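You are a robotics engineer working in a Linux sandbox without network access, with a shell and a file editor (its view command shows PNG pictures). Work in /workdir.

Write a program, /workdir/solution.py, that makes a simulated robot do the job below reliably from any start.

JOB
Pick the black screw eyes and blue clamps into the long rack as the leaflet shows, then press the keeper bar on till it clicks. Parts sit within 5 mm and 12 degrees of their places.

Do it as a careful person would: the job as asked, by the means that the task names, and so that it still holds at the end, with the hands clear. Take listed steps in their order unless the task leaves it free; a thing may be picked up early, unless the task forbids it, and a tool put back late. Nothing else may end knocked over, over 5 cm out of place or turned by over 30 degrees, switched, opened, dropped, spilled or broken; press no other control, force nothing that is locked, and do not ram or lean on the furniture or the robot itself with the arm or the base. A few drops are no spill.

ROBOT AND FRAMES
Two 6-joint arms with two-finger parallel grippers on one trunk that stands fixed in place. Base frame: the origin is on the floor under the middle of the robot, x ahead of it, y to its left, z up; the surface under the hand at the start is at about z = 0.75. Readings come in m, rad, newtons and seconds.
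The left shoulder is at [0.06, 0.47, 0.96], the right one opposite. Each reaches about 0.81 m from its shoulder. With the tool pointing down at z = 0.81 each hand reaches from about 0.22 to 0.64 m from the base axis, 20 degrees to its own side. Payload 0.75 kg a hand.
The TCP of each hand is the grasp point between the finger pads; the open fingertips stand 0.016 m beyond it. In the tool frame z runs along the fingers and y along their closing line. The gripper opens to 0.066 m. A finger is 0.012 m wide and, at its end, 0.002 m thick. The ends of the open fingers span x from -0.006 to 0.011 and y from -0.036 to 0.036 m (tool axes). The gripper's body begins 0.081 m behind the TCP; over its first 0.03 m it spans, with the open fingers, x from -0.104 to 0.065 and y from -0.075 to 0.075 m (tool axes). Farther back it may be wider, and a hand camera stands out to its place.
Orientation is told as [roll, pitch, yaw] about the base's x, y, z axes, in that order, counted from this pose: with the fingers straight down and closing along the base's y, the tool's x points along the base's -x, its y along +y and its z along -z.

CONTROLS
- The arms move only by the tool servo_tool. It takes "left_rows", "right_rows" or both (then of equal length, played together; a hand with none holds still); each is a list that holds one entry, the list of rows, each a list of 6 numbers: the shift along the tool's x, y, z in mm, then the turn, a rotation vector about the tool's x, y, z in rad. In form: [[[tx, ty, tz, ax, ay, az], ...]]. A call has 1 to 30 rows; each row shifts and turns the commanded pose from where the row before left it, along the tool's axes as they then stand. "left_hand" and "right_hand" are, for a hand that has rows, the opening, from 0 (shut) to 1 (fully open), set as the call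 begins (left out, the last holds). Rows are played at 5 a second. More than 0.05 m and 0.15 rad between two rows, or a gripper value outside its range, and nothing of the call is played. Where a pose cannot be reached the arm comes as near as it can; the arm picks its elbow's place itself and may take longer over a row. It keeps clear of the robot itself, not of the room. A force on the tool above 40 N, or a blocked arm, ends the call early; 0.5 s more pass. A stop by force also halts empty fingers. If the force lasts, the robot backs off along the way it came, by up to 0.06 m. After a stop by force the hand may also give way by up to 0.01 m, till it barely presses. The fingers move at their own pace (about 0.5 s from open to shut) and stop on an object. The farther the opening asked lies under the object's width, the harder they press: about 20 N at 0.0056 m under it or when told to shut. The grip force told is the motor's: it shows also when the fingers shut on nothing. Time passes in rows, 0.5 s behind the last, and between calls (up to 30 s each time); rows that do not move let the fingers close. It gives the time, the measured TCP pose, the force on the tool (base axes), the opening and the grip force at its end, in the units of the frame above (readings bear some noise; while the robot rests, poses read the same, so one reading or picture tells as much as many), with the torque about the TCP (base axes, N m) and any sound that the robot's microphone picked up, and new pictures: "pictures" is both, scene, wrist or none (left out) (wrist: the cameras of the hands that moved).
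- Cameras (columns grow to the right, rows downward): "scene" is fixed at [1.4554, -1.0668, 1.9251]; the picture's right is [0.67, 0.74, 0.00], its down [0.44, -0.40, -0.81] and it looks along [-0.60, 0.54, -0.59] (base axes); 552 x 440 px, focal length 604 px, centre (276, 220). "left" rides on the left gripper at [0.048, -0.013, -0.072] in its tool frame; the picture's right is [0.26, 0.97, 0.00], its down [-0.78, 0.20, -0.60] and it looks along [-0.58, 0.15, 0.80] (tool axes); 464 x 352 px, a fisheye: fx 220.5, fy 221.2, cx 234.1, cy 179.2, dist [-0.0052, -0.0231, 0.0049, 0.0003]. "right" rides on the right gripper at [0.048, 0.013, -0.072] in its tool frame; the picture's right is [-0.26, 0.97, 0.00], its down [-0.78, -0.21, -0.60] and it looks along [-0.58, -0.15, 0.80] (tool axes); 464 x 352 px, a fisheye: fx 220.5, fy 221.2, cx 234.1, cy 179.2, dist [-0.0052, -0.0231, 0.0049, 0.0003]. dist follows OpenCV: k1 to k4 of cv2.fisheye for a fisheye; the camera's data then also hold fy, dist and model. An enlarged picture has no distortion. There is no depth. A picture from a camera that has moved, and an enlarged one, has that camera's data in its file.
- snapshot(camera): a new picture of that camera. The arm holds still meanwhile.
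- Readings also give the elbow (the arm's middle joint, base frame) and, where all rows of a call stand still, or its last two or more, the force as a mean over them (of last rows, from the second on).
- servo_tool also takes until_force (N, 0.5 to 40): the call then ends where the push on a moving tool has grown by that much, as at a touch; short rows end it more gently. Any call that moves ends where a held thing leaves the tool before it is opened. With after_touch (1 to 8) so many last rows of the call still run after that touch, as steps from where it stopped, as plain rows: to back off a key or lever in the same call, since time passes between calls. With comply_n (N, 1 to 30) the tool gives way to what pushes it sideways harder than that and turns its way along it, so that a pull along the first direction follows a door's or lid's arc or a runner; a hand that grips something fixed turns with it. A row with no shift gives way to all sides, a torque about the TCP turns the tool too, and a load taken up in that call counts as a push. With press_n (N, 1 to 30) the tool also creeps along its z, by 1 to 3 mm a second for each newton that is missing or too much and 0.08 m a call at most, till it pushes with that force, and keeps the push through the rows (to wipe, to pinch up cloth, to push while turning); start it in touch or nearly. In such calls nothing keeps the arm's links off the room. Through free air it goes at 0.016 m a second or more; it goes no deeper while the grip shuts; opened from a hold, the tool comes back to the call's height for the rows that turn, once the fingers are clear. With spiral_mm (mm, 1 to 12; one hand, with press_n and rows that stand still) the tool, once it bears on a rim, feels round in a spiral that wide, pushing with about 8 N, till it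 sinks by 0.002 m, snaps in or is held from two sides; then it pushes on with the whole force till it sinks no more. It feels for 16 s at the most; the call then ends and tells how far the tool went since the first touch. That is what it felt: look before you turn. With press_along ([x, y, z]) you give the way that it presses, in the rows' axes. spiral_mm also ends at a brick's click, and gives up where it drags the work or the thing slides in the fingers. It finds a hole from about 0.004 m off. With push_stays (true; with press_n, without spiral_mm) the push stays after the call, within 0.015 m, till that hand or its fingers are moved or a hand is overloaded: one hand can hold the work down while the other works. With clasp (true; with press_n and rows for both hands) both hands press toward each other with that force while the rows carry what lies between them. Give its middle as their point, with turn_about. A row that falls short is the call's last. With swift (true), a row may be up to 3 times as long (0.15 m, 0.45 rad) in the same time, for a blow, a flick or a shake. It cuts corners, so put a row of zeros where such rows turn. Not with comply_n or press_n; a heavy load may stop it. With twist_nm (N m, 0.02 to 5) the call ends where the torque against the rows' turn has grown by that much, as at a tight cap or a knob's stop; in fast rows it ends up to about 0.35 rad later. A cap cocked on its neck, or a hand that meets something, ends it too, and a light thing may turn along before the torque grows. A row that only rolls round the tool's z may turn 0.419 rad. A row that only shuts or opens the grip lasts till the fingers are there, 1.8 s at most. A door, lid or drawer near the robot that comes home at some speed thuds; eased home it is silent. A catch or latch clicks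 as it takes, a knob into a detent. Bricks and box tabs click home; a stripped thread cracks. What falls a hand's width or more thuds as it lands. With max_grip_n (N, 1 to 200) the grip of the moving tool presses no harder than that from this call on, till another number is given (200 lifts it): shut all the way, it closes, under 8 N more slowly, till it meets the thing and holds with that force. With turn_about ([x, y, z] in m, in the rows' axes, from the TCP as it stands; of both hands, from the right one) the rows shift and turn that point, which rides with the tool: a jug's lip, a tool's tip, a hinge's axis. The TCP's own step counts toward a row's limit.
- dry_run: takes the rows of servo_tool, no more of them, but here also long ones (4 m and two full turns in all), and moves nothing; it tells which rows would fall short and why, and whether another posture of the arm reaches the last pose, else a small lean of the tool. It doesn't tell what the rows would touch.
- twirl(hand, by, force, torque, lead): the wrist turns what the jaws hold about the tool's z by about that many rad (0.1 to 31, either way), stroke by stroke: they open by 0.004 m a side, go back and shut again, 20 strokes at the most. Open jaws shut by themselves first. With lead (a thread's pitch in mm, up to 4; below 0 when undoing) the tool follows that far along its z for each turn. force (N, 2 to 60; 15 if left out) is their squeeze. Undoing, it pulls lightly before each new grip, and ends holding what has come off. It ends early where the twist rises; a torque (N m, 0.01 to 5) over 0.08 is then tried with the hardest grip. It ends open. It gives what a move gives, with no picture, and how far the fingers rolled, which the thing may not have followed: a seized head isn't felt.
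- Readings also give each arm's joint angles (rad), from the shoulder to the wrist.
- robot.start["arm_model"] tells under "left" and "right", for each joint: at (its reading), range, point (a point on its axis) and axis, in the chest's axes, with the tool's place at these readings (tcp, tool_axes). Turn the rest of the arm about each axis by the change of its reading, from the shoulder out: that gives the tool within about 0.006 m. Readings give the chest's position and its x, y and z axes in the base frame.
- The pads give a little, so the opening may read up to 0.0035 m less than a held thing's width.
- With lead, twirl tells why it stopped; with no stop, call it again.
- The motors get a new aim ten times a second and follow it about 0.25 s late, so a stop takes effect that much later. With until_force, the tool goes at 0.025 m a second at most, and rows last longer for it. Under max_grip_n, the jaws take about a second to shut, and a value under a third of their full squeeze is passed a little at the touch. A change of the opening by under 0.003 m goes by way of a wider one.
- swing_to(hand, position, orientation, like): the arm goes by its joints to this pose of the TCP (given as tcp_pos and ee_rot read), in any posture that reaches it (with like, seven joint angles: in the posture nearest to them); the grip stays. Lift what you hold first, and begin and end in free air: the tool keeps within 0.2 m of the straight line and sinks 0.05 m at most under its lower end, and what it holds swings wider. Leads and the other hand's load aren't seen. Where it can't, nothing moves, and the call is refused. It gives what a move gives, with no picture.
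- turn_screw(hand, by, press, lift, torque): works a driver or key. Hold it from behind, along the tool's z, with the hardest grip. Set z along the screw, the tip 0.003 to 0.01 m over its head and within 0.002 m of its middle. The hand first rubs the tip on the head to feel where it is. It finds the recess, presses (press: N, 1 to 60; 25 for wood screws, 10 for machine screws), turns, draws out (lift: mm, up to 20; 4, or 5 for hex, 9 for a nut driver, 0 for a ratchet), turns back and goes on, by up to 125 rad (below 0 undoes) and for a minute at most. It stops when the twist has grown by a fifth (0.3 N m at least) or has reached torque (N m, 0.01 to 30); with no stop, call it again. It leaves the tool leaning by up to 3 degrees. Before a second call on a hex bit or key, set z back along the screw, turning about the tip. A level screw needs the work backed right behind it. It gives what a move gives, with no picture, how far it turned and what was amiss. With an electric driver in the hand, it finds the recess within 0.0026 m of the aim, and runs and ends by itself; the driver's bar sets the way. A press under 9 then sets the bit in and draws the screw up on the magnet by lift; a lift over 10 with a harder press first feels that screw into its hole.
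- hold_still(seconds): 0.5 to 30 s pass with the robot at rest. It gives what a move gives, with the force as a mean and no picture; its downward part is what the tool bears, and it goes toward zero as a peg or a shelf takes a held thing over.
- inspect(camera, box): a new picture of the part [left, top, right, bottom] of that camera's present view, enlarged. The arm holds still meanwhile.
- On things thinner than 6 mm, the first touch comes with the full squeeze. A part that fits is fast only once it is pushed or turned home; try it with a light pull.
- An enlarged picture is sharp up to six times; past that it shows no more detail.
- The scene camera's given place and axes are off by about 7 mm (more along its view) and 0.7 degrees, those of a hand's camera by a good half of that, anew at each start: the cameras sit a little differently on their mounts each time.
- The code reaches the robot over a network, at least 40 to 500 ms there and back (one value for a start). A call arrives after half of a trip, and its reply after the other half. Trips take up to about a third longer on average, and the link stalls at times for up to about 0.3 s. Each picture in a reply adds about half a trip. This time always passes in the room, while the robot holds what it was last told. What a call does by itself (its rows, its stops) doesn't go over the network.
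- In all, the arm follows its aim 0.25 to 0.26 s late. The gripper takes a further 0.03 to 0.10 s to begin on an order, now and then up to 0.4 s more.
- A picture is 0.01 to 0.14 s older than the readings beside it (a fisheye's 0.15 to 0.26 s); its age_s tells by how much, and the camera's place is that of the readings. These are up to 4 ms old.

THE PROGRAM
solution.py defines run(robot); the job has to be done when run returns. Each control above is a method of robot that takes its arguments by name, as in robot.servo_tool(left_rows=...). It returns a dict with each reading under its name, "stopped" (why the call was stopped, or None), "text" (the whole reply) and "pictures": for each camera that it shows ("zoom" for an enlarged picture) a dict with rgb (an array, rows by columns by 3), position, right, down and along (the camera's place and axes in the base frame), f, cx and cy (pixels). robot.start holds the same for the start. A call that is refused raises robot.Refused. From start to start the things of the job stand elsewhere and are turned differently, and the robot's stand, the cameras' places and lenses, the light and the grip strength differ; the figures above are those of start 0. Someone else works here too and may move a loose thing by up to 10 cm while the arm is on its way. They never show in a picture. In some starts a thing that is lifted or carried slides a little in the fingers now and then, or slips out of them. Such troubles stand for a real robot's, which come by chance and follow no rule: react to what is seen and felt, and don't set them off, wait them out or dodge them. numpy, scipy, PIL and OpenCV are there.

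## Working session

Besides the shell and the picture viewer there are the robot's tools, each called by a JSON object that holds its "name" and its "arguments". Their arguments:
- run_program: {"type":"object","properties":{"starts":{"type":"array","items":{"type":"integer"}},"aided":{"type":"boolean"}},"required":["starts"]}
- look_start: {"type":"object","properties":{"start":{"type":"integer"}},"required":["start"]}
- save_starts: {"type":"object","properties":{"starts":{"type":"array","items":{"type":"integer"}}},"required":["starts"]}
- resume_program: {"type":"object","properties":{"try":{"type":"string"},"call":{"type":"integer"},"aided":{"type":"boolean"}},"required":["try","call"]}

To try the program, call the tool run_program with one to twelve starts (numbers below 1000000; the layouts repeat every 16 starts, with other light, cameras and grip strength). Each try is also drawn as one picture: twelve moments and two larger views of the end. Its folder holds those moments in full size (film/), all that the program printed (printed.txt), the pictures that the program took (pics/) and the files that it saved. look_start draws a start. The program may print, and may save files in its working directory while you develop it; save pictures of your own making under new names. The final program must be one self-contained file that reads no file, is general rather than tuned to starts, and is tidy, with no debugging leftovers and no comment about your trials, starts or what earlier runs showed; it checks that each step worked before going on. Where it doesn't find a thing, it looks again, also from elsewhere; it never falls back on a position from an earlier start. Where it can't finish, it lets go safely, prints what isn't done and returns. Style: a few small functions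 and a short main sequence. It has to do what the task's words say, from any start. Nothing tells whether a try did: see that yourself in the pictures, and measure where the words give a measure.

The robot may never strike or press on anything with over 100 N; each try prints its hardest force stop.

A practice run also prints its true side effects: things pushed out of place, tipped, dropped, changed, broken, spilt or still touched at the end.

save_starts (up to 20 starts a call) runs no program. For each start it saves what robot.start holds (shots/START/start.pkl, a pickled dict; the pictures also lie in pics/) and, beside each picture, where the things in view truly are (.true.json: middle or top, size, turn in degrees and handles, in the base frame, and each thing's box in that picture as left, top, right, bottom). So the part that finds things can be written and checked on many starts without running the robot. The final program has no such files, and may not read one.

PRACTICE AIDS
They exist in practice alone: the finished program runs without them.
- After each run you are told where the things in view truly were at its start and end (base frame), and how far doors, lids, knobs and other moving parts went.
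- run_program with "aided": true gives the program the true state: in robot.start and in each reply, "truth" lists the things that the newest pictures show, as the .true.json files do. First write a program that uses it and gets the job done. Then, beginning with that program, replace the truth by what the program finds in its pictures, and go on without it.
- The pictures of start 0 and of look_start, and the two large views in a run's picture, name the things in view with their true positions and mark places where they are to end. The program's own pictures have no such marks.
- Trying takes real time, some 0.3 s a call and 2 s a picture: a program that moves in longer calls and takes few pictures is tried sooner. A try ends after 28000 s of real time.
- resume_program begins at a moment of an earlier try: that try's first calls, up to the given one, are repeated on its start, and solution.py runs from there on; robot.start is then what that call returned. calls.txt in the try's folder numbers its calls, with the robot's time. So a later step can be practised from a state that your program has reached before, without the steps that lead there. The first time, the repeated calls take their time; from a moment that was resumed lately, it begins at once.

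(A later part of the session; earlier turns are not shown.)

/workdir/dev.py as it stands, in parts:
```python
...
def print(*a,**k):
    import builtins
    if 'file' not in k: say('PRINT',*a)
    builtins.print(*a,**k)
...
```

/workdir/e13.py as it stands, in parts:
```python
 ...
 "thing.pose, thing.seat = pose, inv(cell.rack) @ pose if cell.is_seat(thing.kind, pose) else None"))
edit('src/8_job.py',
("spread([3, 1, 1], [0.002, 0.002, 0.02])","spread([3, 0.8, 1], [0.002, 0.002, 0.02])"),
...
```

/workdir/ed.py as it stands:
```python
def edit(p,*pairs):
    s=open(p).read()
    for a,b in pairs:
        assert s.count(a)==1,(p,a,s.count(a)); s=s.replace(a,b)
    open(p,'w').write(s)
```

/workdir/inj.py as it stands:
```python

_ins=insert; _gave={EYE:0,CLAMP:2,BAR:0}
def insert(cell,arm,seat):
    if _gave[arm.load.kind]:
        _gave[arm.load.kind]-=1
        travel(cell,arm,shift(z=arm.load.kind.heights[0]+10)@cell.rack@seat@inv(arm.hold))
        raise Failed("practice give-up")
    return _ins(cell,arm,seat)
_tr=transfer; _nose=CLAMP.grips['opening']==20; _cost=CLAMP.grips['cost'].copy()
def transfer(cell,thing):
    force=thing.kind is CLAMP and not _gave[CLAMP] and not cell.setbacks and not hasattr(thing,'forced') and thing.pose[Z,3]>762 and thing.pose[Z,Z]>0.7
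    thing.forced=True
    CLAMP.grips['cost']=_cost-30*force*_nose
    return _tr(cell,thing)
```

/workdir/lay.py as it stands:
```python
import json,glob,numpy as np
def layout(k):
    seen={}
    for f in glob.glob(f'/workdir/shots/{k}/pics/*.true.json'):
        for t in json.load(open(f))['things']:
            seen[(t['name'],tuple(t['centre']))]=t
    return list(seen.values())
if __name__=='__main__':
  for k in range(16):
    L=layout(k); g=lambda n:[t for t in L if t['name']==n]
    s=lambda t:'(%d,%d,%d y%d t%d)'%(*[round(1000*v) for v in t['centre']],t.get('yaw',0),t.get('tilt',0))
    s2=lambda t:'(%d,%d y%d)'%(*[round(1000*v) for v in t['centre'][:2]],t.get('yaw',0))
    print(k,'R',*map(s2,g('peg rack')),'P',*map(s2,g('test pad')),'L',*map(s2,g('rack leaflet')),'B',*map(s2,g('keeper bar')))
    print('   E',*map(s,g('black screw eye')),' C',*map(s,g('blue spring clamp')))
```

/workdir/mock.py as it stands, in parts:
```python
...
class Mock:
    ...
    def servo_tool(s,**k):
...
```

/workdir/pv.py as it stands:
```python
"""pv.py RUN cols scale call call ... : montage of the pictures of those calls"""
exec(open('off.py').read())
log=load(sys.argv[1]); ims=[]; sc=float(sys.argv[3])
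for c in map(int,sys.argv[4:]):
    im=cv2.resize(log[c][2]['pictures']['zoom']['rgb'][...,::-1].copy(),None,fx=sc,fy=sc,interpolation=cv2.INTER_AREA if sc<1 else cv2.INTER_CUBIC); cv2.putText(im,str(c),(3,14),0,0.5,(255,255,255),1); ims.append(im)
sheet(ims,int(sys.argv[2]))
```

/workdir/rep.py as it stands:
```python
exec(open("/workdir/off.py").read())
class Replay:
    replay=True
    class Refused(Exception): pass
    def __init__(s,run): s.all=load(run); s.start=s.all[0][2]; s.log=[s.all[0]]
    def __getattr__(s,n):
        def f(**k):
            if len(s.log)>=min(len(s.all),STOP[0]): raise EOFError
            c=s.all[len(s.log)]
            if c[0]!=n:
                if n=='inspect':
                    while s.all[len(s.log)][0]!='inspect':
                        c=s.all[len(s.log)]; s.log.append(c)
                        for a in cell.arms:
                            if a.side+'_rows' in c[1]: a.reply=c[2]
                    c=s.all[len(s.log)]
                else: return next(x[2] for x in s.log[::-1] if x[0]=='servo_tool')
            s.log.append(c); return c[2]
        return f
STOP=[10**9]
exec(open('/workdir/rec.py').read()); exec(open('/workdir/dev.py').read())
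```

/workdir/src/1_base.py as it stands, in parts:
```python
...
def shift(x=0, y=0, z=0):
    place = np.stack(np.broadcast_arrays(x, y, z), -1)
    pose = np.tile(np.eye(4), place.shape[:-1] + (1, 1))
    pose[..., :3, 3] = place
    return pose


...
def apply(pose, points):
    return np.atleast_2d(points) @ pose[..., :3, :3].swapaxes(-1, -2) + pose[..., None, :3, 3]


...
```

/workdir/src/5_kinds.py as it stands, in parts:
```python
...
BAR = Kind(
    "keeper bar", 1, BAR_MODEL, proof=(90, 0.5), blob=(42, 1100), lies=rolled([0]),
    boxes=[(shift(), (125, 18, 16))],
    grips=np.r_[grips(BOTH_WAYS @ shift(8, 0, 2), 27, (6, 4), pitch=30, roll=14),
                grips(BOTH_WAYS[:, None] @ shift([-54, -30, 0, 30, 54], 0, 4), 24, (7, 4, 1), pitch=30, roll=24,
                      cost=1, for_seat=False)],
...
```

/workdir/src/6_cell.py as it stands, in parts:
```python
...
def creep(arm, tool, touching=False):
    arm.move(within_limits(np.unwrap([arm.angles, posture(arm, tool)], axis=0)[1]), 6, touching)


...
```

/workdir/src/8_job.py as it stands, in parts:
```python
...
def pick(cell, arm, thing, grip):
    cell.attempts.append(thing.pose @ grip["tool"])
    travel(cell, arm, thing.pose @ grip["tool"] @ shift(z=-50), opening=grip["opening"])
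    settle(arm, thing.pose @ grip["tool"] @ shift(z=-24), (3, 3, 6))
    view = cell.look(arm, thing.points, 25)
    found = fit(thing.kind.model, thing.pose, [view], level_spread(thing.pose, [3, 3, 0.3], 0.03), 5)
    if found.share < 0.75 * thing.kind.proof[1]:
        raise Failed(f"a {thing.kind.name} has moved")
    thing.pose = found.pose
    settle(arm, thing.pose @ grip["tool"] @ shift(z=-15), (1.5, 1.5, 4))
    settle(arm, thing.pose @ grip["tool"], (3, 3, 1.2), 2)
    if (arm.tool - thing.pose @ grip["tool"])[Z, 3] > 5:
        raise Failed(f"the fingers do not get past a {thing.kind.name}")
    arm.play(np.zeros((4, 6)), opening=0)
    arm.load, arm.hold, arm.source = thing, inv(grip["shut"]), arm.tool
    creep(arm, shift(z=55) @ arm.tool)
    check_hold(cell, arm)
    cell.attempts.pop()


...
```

View /workdir/tmp/a.png

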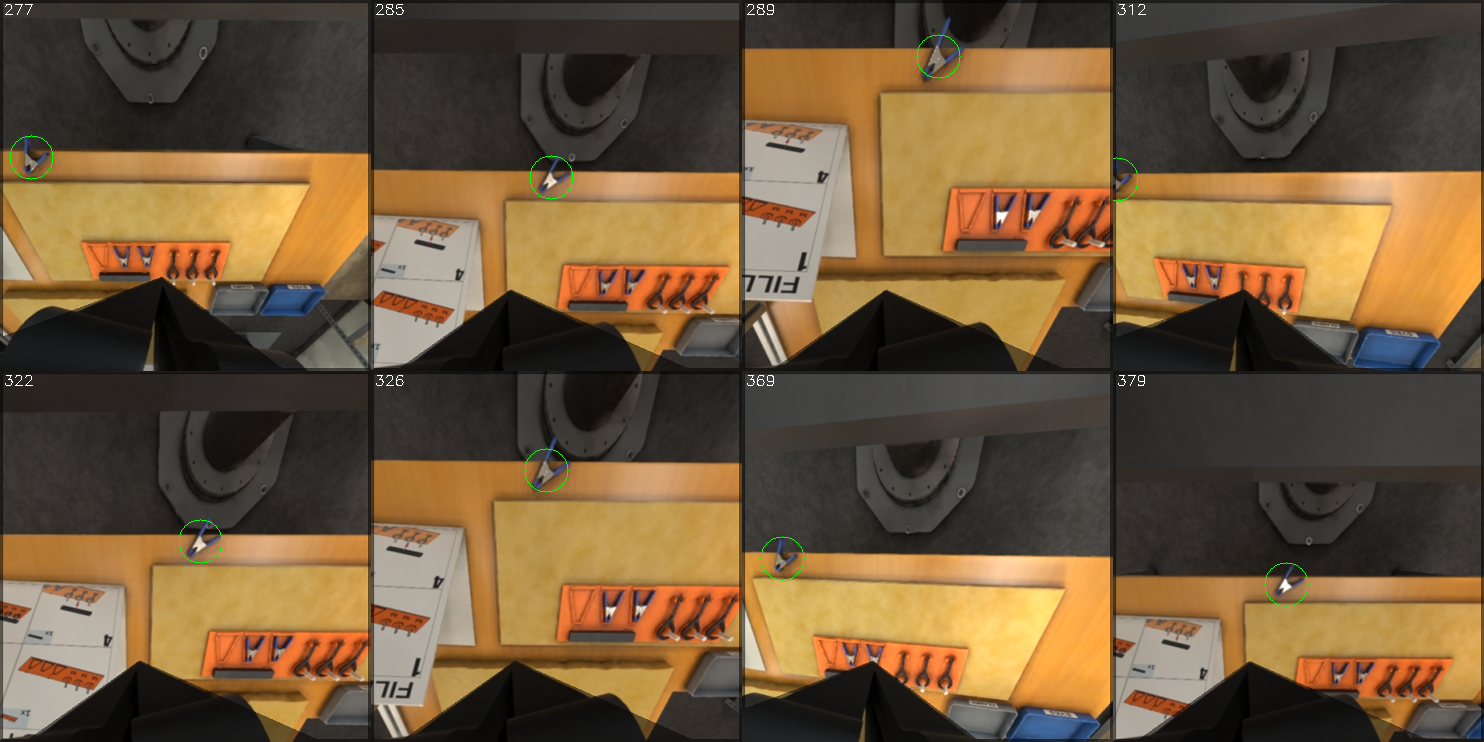

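```bash
cd /workdir && python pv.py 035_start183 3 1 344 348 425 430 629 631
```

```text
(no output)
```

View /workdir/tmp/a.png

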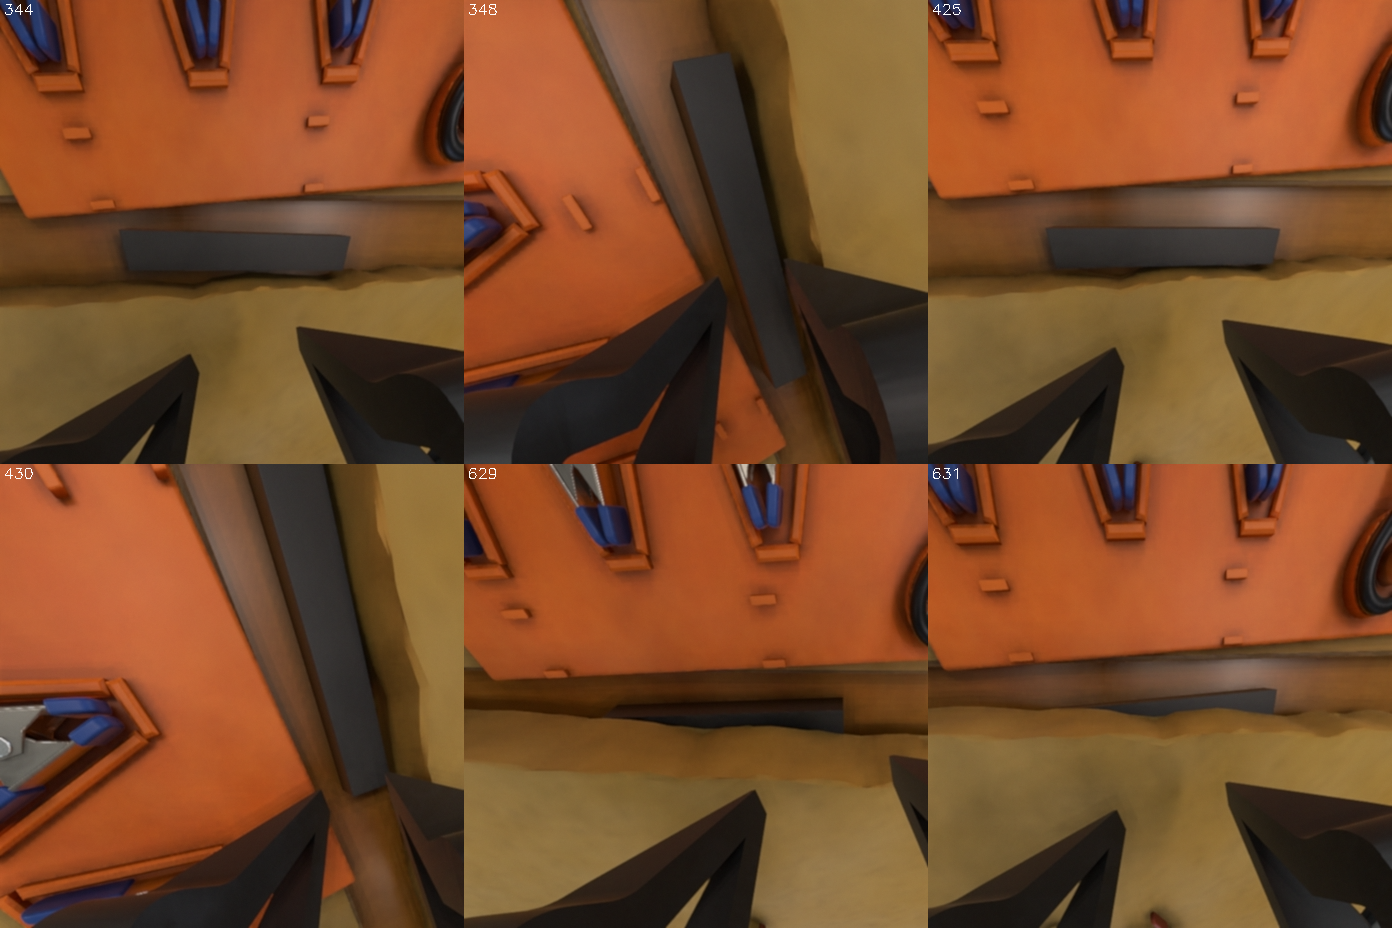

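```bash
cd /workdir && for f in runs/0[0-3]*/out.txt; do grep -B1 -A5 'pick R bar<5[12]..... *-1[23]\|pick R bar<5[12]... -1[23]' $f | awk -v f=${f:5:12} '/plan_with.*to</&&!p{g=$4" "$6" "$7" "$8" "$9" "$10} /pick R/{printf "\n%s %s %s %s |",f,g,$4,$6;p=1} /settle/{s=$0; sub(/.*z/,"z",s); n++; if(n==3) printf " %s",s} /check_hold|pick FAILED/{if(p)printf " %s %s %s",$2,$3,$4; p=0;n=0} /^--/{p=0;n=0}'; done; echo
```

```text
020_start23/ 11.4 grip<-54.0 -0.8 -2.9|180.0 0.0 16.0> bar<517.4 757.2|87.8 | pick FAILED a
021_start39/ 21.0 grip<-30.0 2.5 -1.6|-175.9 -9.1 -24.3> bar<516.9 757.7|-92.4 | z769 [2.1 2.7 4.2]  check_hold w17.1 grip<-32.2
021_start55/ 33.2 grip<30.0 -0.9 1.9|8.4 -18.2 -25.4> bar<517.2 757.9|87.5 | z772 [2.1 0.9 3.1]  check_hold w18.4 grip<30.7
022_start71/ 22.2 grip<30.0 0.9 1.0|-177.2 -9.6 -16.2> bar<517.5 758.3|-92.4 | z773 [3.  1.3 3.8]  check_hold w17.7 grip<30.3
022_start87/ 19.2 grip<30.0 -2.5 -1.6|4.1 -9.1 -24.3> bar<519.1 758.9|87.6 | z770 [1.5 1.  4.1]  check_hold w18.3 grip<31.7
025_start103 10.6 grip<-54.0 -1.9 -2.7|180.0 0.0 16.0> bar<517.4 756.6|87.6 | z769 [-0.   0.8  1.2]  check_hold w17.2 grip<-53.7
029_start119 30.9 grip<-54.0 -0.9 1.0|2.8 -9.6 -16.2> bar<518.7 758.4|87.8 | z774 [3.  2.2 5.6]  pick FAILED the
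029_start119 19.8 grip<-30.0 -2.8 -2.4|0.0 0.0 -24.0> bar<519.1 758.2|88.8 | z770 [0.9 2.5 5.3]  pick FAILED the
029_start119 43.6 grip<54.0 1.3 1.1|-175.9 -9.1 -24.3> bar<521.0 757.8|-89.9 | z772 [1.1 1.5 3.5]  check_hold w18.4 grip<53.2
032_start135 22.1 grip<0.0 2.5 -1.6|-175.9 -9.1 -24.3> bar<517.2 758.0|-92.3 | z770 [2.1 2.6 5.7]  pick FAILED the
032_start135 16.0 grip<-54.0 -2.5 -1.6|175.9 -9.1 24.3> bar<519.9 758.0|88.2 | z770 [1.  1.5 2.1]  check_hold w18.0 grip<-52.1
033_start167 27.6 grip<-30.0 -2.8 -2.4|180.0 0.0 24.0> bar<516.9 757.6|87.6 | z770 [2.6 1.8 7.4]  pick FAILED the
033_start167 34.8 grip<30.0 1.3 1.1|-175.9 -9.1 -24.3> bar<519.6 757.7|-90.0 | z772 [0.1 0.9 2.8]  check_hold w17.8 grip<30.7
035_start183 19.6 grip<0.0 -2.5 -1.6|4.1 -9.1 -24.3> bar<518.2 758.7|87.6 | z770 [1.9 2.1 5.3]  pick FAILED the
035_start183 24.4 grip<-54.0 -2.5 -1.6|4.1 -9.1 -24.3> bar<521.3 757.9|88.4 | z770 [3.2 2.5 6.7]  pick FAILED the
```

```bash
cd /workdir && python - <<'E'
from ed import edit
edit('src/8_job.py',
("""    if (arm.tool - thing.pose @ grip["tool"])[Z, 3] > 5:
""","""    if (arm.tool - thing.pose @ grip["tool"])[Z, 3] > (8 if thing.kind is BAR else 5):
        creep(arm, arm.tool @ shift(z=-45), touching=True)
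"""))
E
grep -B3 -m1 'pick FAILED' runs/033_start167/out.txt | tail -2; cat > solution.py <<'E'
import numpy as np
from scipy.spatial.transform import Rotation as R
def run(robot):
    r=robot.servo_tool(right_rows=[[[0]*6]*4],right_hand=0)
    print(r['right_tcp_pos'],r['right_gripper_width'])
    up=(R.from_euler('xyz',r['right_ee_rot'])*R.from_euler('y',np.pi)).inv().apply([0,0,6])
    r=robot.servo_tool(right_rows=[[[*map(float,up),0,0,0]]*13],pictures='wrist')
    print(r['right_tcp_pos'],r['right_gripper_width'],r['stopped'])
E
```

```text
[326]   settle False x2 z770 [2.6 1.8 7.4] 
[326]   pick FAILED the fingers do not get past a keeper bar
```

{"name": "resume_program", "arguments": {"try": "035_start183", "call": 351}}

```text
start 183: the program ran to its end; ended at 586 s after 2 calls; force stops 0; side effects: pick keeper is still touched; picture: runs/036_start183/film.png
truly, at the start (base frame, m): peg rack middle [0.448, -0.074, 0.789], turned -87.0 degrees; black screw eye middle [0.384, 0.273, 0.759], turned 155.0 degrees; black screw eye middle [0.295, 0.161, 0.764], turned -100.0 degrees; black screw eye middle [0.332, -0.089, 0.764], turned 75.0 degrees; blue spring clamp middle [0.342, -0.289, 0.767], turned -79.0 degrees; blue spring clamp middle [0.268, 0.047, 0.768], turned -96.0 degrees; blue spring clamp middle [0.275, -0.138, 0.764], turned -79.0 degrees; keeper bar middle [0.523, -0.133, 0.758], turned -93.0 degrees; clamp lever middle [0.327, -0.293, 0.767], turned to -0.0 degrees (shut 0.0, open 27.0); clamp lever middle [0.269, 0.05, 0.752], turned to -0.0 degrees (shut 0.0, open 27.0); rack leaflet middle [0.399, -0.563, 0.883], turned -92.0 degrees; clamp lever middle [0.262, -0.14, 0.756], turned to -0.0 degrees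 (shut 0.0, open 27.0); test pad middle [0.39, -0.02, 0.755], turned -90.0 degrees; screw eye middle [0.696, -0.267, 0.793], turned -74.0 degrees; spring clamp middle [0.697, -0.16, 0.796], turned 60.0 degrees; clamp tray middle [0.562, 0.21, 0.766], turned -90.0 degrees
truly, at the end (base frame, m): peg rack middle [0.446, -0.07, 0.789], turned -86.0 degrees; black screw eye middle [0.443, 0.018, 0.778], turned -178.0 degrees; black screw eye middle [0.439, 0.065, 0.778], turned -177.0 degrees; black screw eye middle [0.446, -0.03, 0.778], turned -177.0 degrees; blue spring clamp middle [0.437, -0.192, 0.773], turned 3.0 degrees; blue spring clamp middle [0.433, -0.139, 0.773], turned 4.0 degrees; blue spring clamp middle [0.429, -0.086, 0.773], turned 4.0 degrees; keeper bar middle [0.523, -0.139, 0.806], turned -92.0 degrees; clamp lever middle [0.435, -0.154, 0.773], turned to -0.0 degrees (shut 0.0, open 27.0); clamp lever middle [0.43, -0.102, 0.773], turned to -0.0 degrees (shut 0.0, open 27.0); clamp lever middle [0.439, -0.208, 0.773], turned to -0.0 degrees (shut 0.0, open 27.0); spring clamp middle [0.696, -0.159, 0.796], turned 56.0 degrees; test pad middle [0.39, -0.02, 0.755], turned -90.0 degrees; clamp lever middle [0.71, -0.167, 0.796], turned to -0.0 degrees (shut 0.0, open 27.0); screw eye middle [0.696, -0.266, 0.793], turned -75.0 degrees; foam pad middle [0.735, -0.192, 0.77]
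truly, parts that move: clamp lever turns from 0 (shut) to 27 (open) degrees: -0 at the start, -0 to -0 on the way, -0 at the end; clamp lever turns from 0 (shut) to 27 (open) degrees: -0 at the start, -0 to -0 on the way, -0 at the end; clamp lever turns from 0 (shut) to 27 (open) degrees: -0 at the start, -0 to -0 on the way, -0 at the end; clamp lever turns from 0 (shut) to 27 (open) degrees: -0 at the start, -0 to -0 on the way, -0 at the end; clamp lever turns from 0 (shut) to 27 (open) degrees: -0 at the start, -0 to -0 on the way, -0 at the end; clamp lever turns from 0 (shut) to 27 (open) degrees: -0 at the start, -0 to -0 on the way, -0 at the end; clamp lever turns from 0 (shut) to 27 (open) degrees: -0 at the start, -0 to -0 on the way, -0 at the end; clamp lever turns from 0 (shut) to 27 (open) degrees: -0 at the start, -0 to -0 on the way, -0 at the end
[0.5214, -0.1376, 0.7774] 0.0188
[0.5156, -0.1431, 0.8266] 0.0185 None
```

{"name": "resume_program", "arguments": {"try": "035_start183", "call": 433}}

```text
start 183: the program ran to its end; ended at 722 s after 2 calls; force stops 0; side effects: pick keeper is still touched; picture: runs/037_start183/film.png
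truly, at the start (base frame, m): peg rack middle [0.448, -0.074, 0.789], turned -87.0 degrees; black screw eye middle [0.384, 0.273, 0.759], turned 155.0 degrees; black screw eye middle [0.295, 0.161, 0.764], turned -100.0 degrees; black screw eye middle [0.332, -0.089, 0.764], turned 75.0 degrees; blue spring clamp middle [0.342, -0.289, 0.767], turned -79.0 degrees; blue spring clamp middle [0.268, 0.047, 0.768], turned -96.0 degrees; blue spring clamp middle [0.275, -0.138, 0.764], turned -79.0 degrees; keeper bar middle [0.523, -0.133, 0.758], turned -93.0 degrees; clamp lever middle [0.327, -0.293, 0.767], turned to -0.0 degrees (shut 0.0, open 27.0); clamp lever middle [0.269, 0.05, 0.752], turned to -0.0 degrees (shut 0.0, open 27.0); rack leaflet middle [0.399, -0.563, 0.883], turned -92.0 degrees; clamp lever middle [0.262, -0.14, 0.756], turned to -0.0 degrees (shut 0.0, open 27.0); test pad middle [0.39, -0.02, 0.755], turned -90.0 degrees; screw eye middle [0.696, -0.267, 0.793], turned -74.0 degrees; spring clamp middle [0.697, -0.16, 0.796], turned 60.0 degrees; clamp tray middle [0.562, 0.21, 0.766], turned -90.0 degrees
truly, at the end (base frame, m): peg rack middle [0.445, -0.071, 0.789], turned -87.0 degrees; black screw eye middle [0.442, 0.018, 0.778], turned -178.0 degrees; black screw eye middle [0.438, 0.065, 0.778], turned -177.0 degrees; black screw eye middle [0.445, -0.03, 0.778], turned -178.0 degrees; blue spring clamp middle [0.435, -0.193, 0.773], turned 3.0 degrees; blue spring clamp middle [0.432, -0.139, 0.773], turned 3.0 degrees; blue spring clamp middle [0.428, -0.087, 0.773], turned 4.0 degrees; keeper bar middle [0.524, -0.138, 0.804], turned -92.0 degrees; clamp lever middle [0.437, -0.209, 0.773], turned to -0.0 degrees (shut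 0.0, open 27.0); clamp lever middle [0.434, -0.155, 0.773], turned to -0.0 degrees (shut 0.0, open 27.0); clamp lever middle [0.429, -0.103, 0.773], turned to -0.0 degrees (shut 0.0, open 27.0); spring clamp middle [0.698, -0.157, 0.796], turned 45.0 degrees; screw eye middle [0.697, -0.266, 0.793], turned -76.0 degrees; clamp lever middle [0.71, -0.168, 0.796], turned to -0.0 degrees (shut 0.0, open 27.0); test pad middle [0.39, -0.02, 0.755], turned -90.0 degrees; foam pad middle [0.737, -0.191, 0.77]
truly, parts that move: clamp lever turns from 0 (shut) to 27 (open) degrees: -0 at the start, -0 to -0 on the way, -0 at the end; clamp lever turns from 0 (shut) to 27 (open) degrees: -0 at the start, -0 to -0 on the way, -0 at the end; clamp lever turns from 0 (shut) to 27 (open) degrees: -0 at the start, -0 to -0 on the way, -0 at the end; clamp lever turns from 0 (shut) to 27 (open) degrees: -0 at the start, -0 to -0 on the way, -0 at the end; clamp lever turns from 0 (shut) to 27 (open) degrees: -0 at the start, -0 to -0 on the way, -0 at the end; clamp lever turns from 0 (shut) to 27 (open) degrees: -0 at the start, -0 to -0 on the way, -0 at the end; clamp lever turns from 0 (shut) to 27 (open) degrees: -0 at the start, -0 to -0 on the way, -0 at the end; clamp lever turns from 0 (shut) to 27 (open) degrees: -0 at the start, -0 to -0 on the way, -0 at the end
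[0.524, -0.1919, 0.7773] 0.0189
[0.5155, -0.1978, 0.8262] 0.0179 None
```

```bash
cd /workdir && ls && ls src && wc -l src/*.py && cat solution.py
```

```text
an1.py
an10.py
an11.py
an12.py
an13.py
an14.py
an15.py
an16.py
an17.py
an18.py
an19.py
an2.py
an20.py
an21.py
an22.py
an23.py
an24.py
an25.py
an26.py
an27.py
an28.py
an29.py
an3.py
an30.py
an31.py
an32.py
an33.py
an34.py
an35.py
an36.py
an37.py
an38.py
an39.py
an4.py
an40.py
an41.py
an42.py
an43.py
an44.py
an45.py
an46.py
an47.py
an48.py
an49.py
an5.py
an50.py
an51.py
an52.py
an53.py
an54.py
an55.py
an56.py
an57.py
an58.py
an59.py
an6.py
an60.py
an61.py
an62.py
an63.py
an64.py
an7.py
an8.py
an9.py
bak
brief.sh
build.py
chk.py
dev.py
e1.py
e10.py
e11.py
e12.py
e13.py
e14.py
e15.py
e16.py
e2.py
e3.py
e4.py
e5.py
e6.py
e7.py
e8.py
e9.py
ed.py
fs.py
inj.py
lay.py
lay2.py
mock.py
mont.py
mv.py
off.py
pics
pics.py
plot.py
pv.py
rec.py
rep.py
rep2.py
runs
shots
solution.py
src
start0
t_lay.py
tmp
tru.py
vlib.py
vw.py
xlib.py
1_base.py
2_outlines.py
3_vision.py
4_arm.py
5_kinds.py
6_cell.py
7_find.py
8_job.py
   70 src/1_base.py
   97 src/2_outlines.py
  164 src/3_vision.py
  131 src/4_arm.py
   92 src/5_kinds.py
  300 src/6_cell.py
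  185 src/7_find.py
  183 src/8_job.py
 1222 total
import numpy as np
from scipy.spatial.transform import Rotation as R
def run(robot):
    r=robot.servo_tool(right_rows=[[[0]*6]*4],right_hand=0)
    print(r['right_tcp_pos'],r['right_gripper_width'])
    up=(R.from_euler('xyz',r['right_ee_rot'])*R.from_euler('y',np.pi)).inv().apply([0,0,6])
    r=robot.servo_tool(right_rows=[[[*map(float,up),0,0,0]]*13],pictures='wrist')
    print(r['right_tcp_pos'],r['right_gripper_width'],r['stopped'])
```

```bash
cd /workdir && (OMP_NUM_THREADS=1 timeout 280 python mock.py 12 > tmp/m12.txt 2>&1 &) ; OMP_NUM_THREADS=1 timeout 280 python mock.py 1 slip > tmp/m1.txt 2>&1; sleep 5; tail -n 15 tmp/m12.txt; echo ----; tail -n 15 tmp/m1.txt
```

```text
The rack is filled and the keeper bar is on.
12 calls 382 cpu 74
----
Setback: the left arm was stopped: left the tool.
Setback: the right arm was stopped: left the tool.
The rack is filled and the keeper bar is on.
1 calls 449 cpu 82
```

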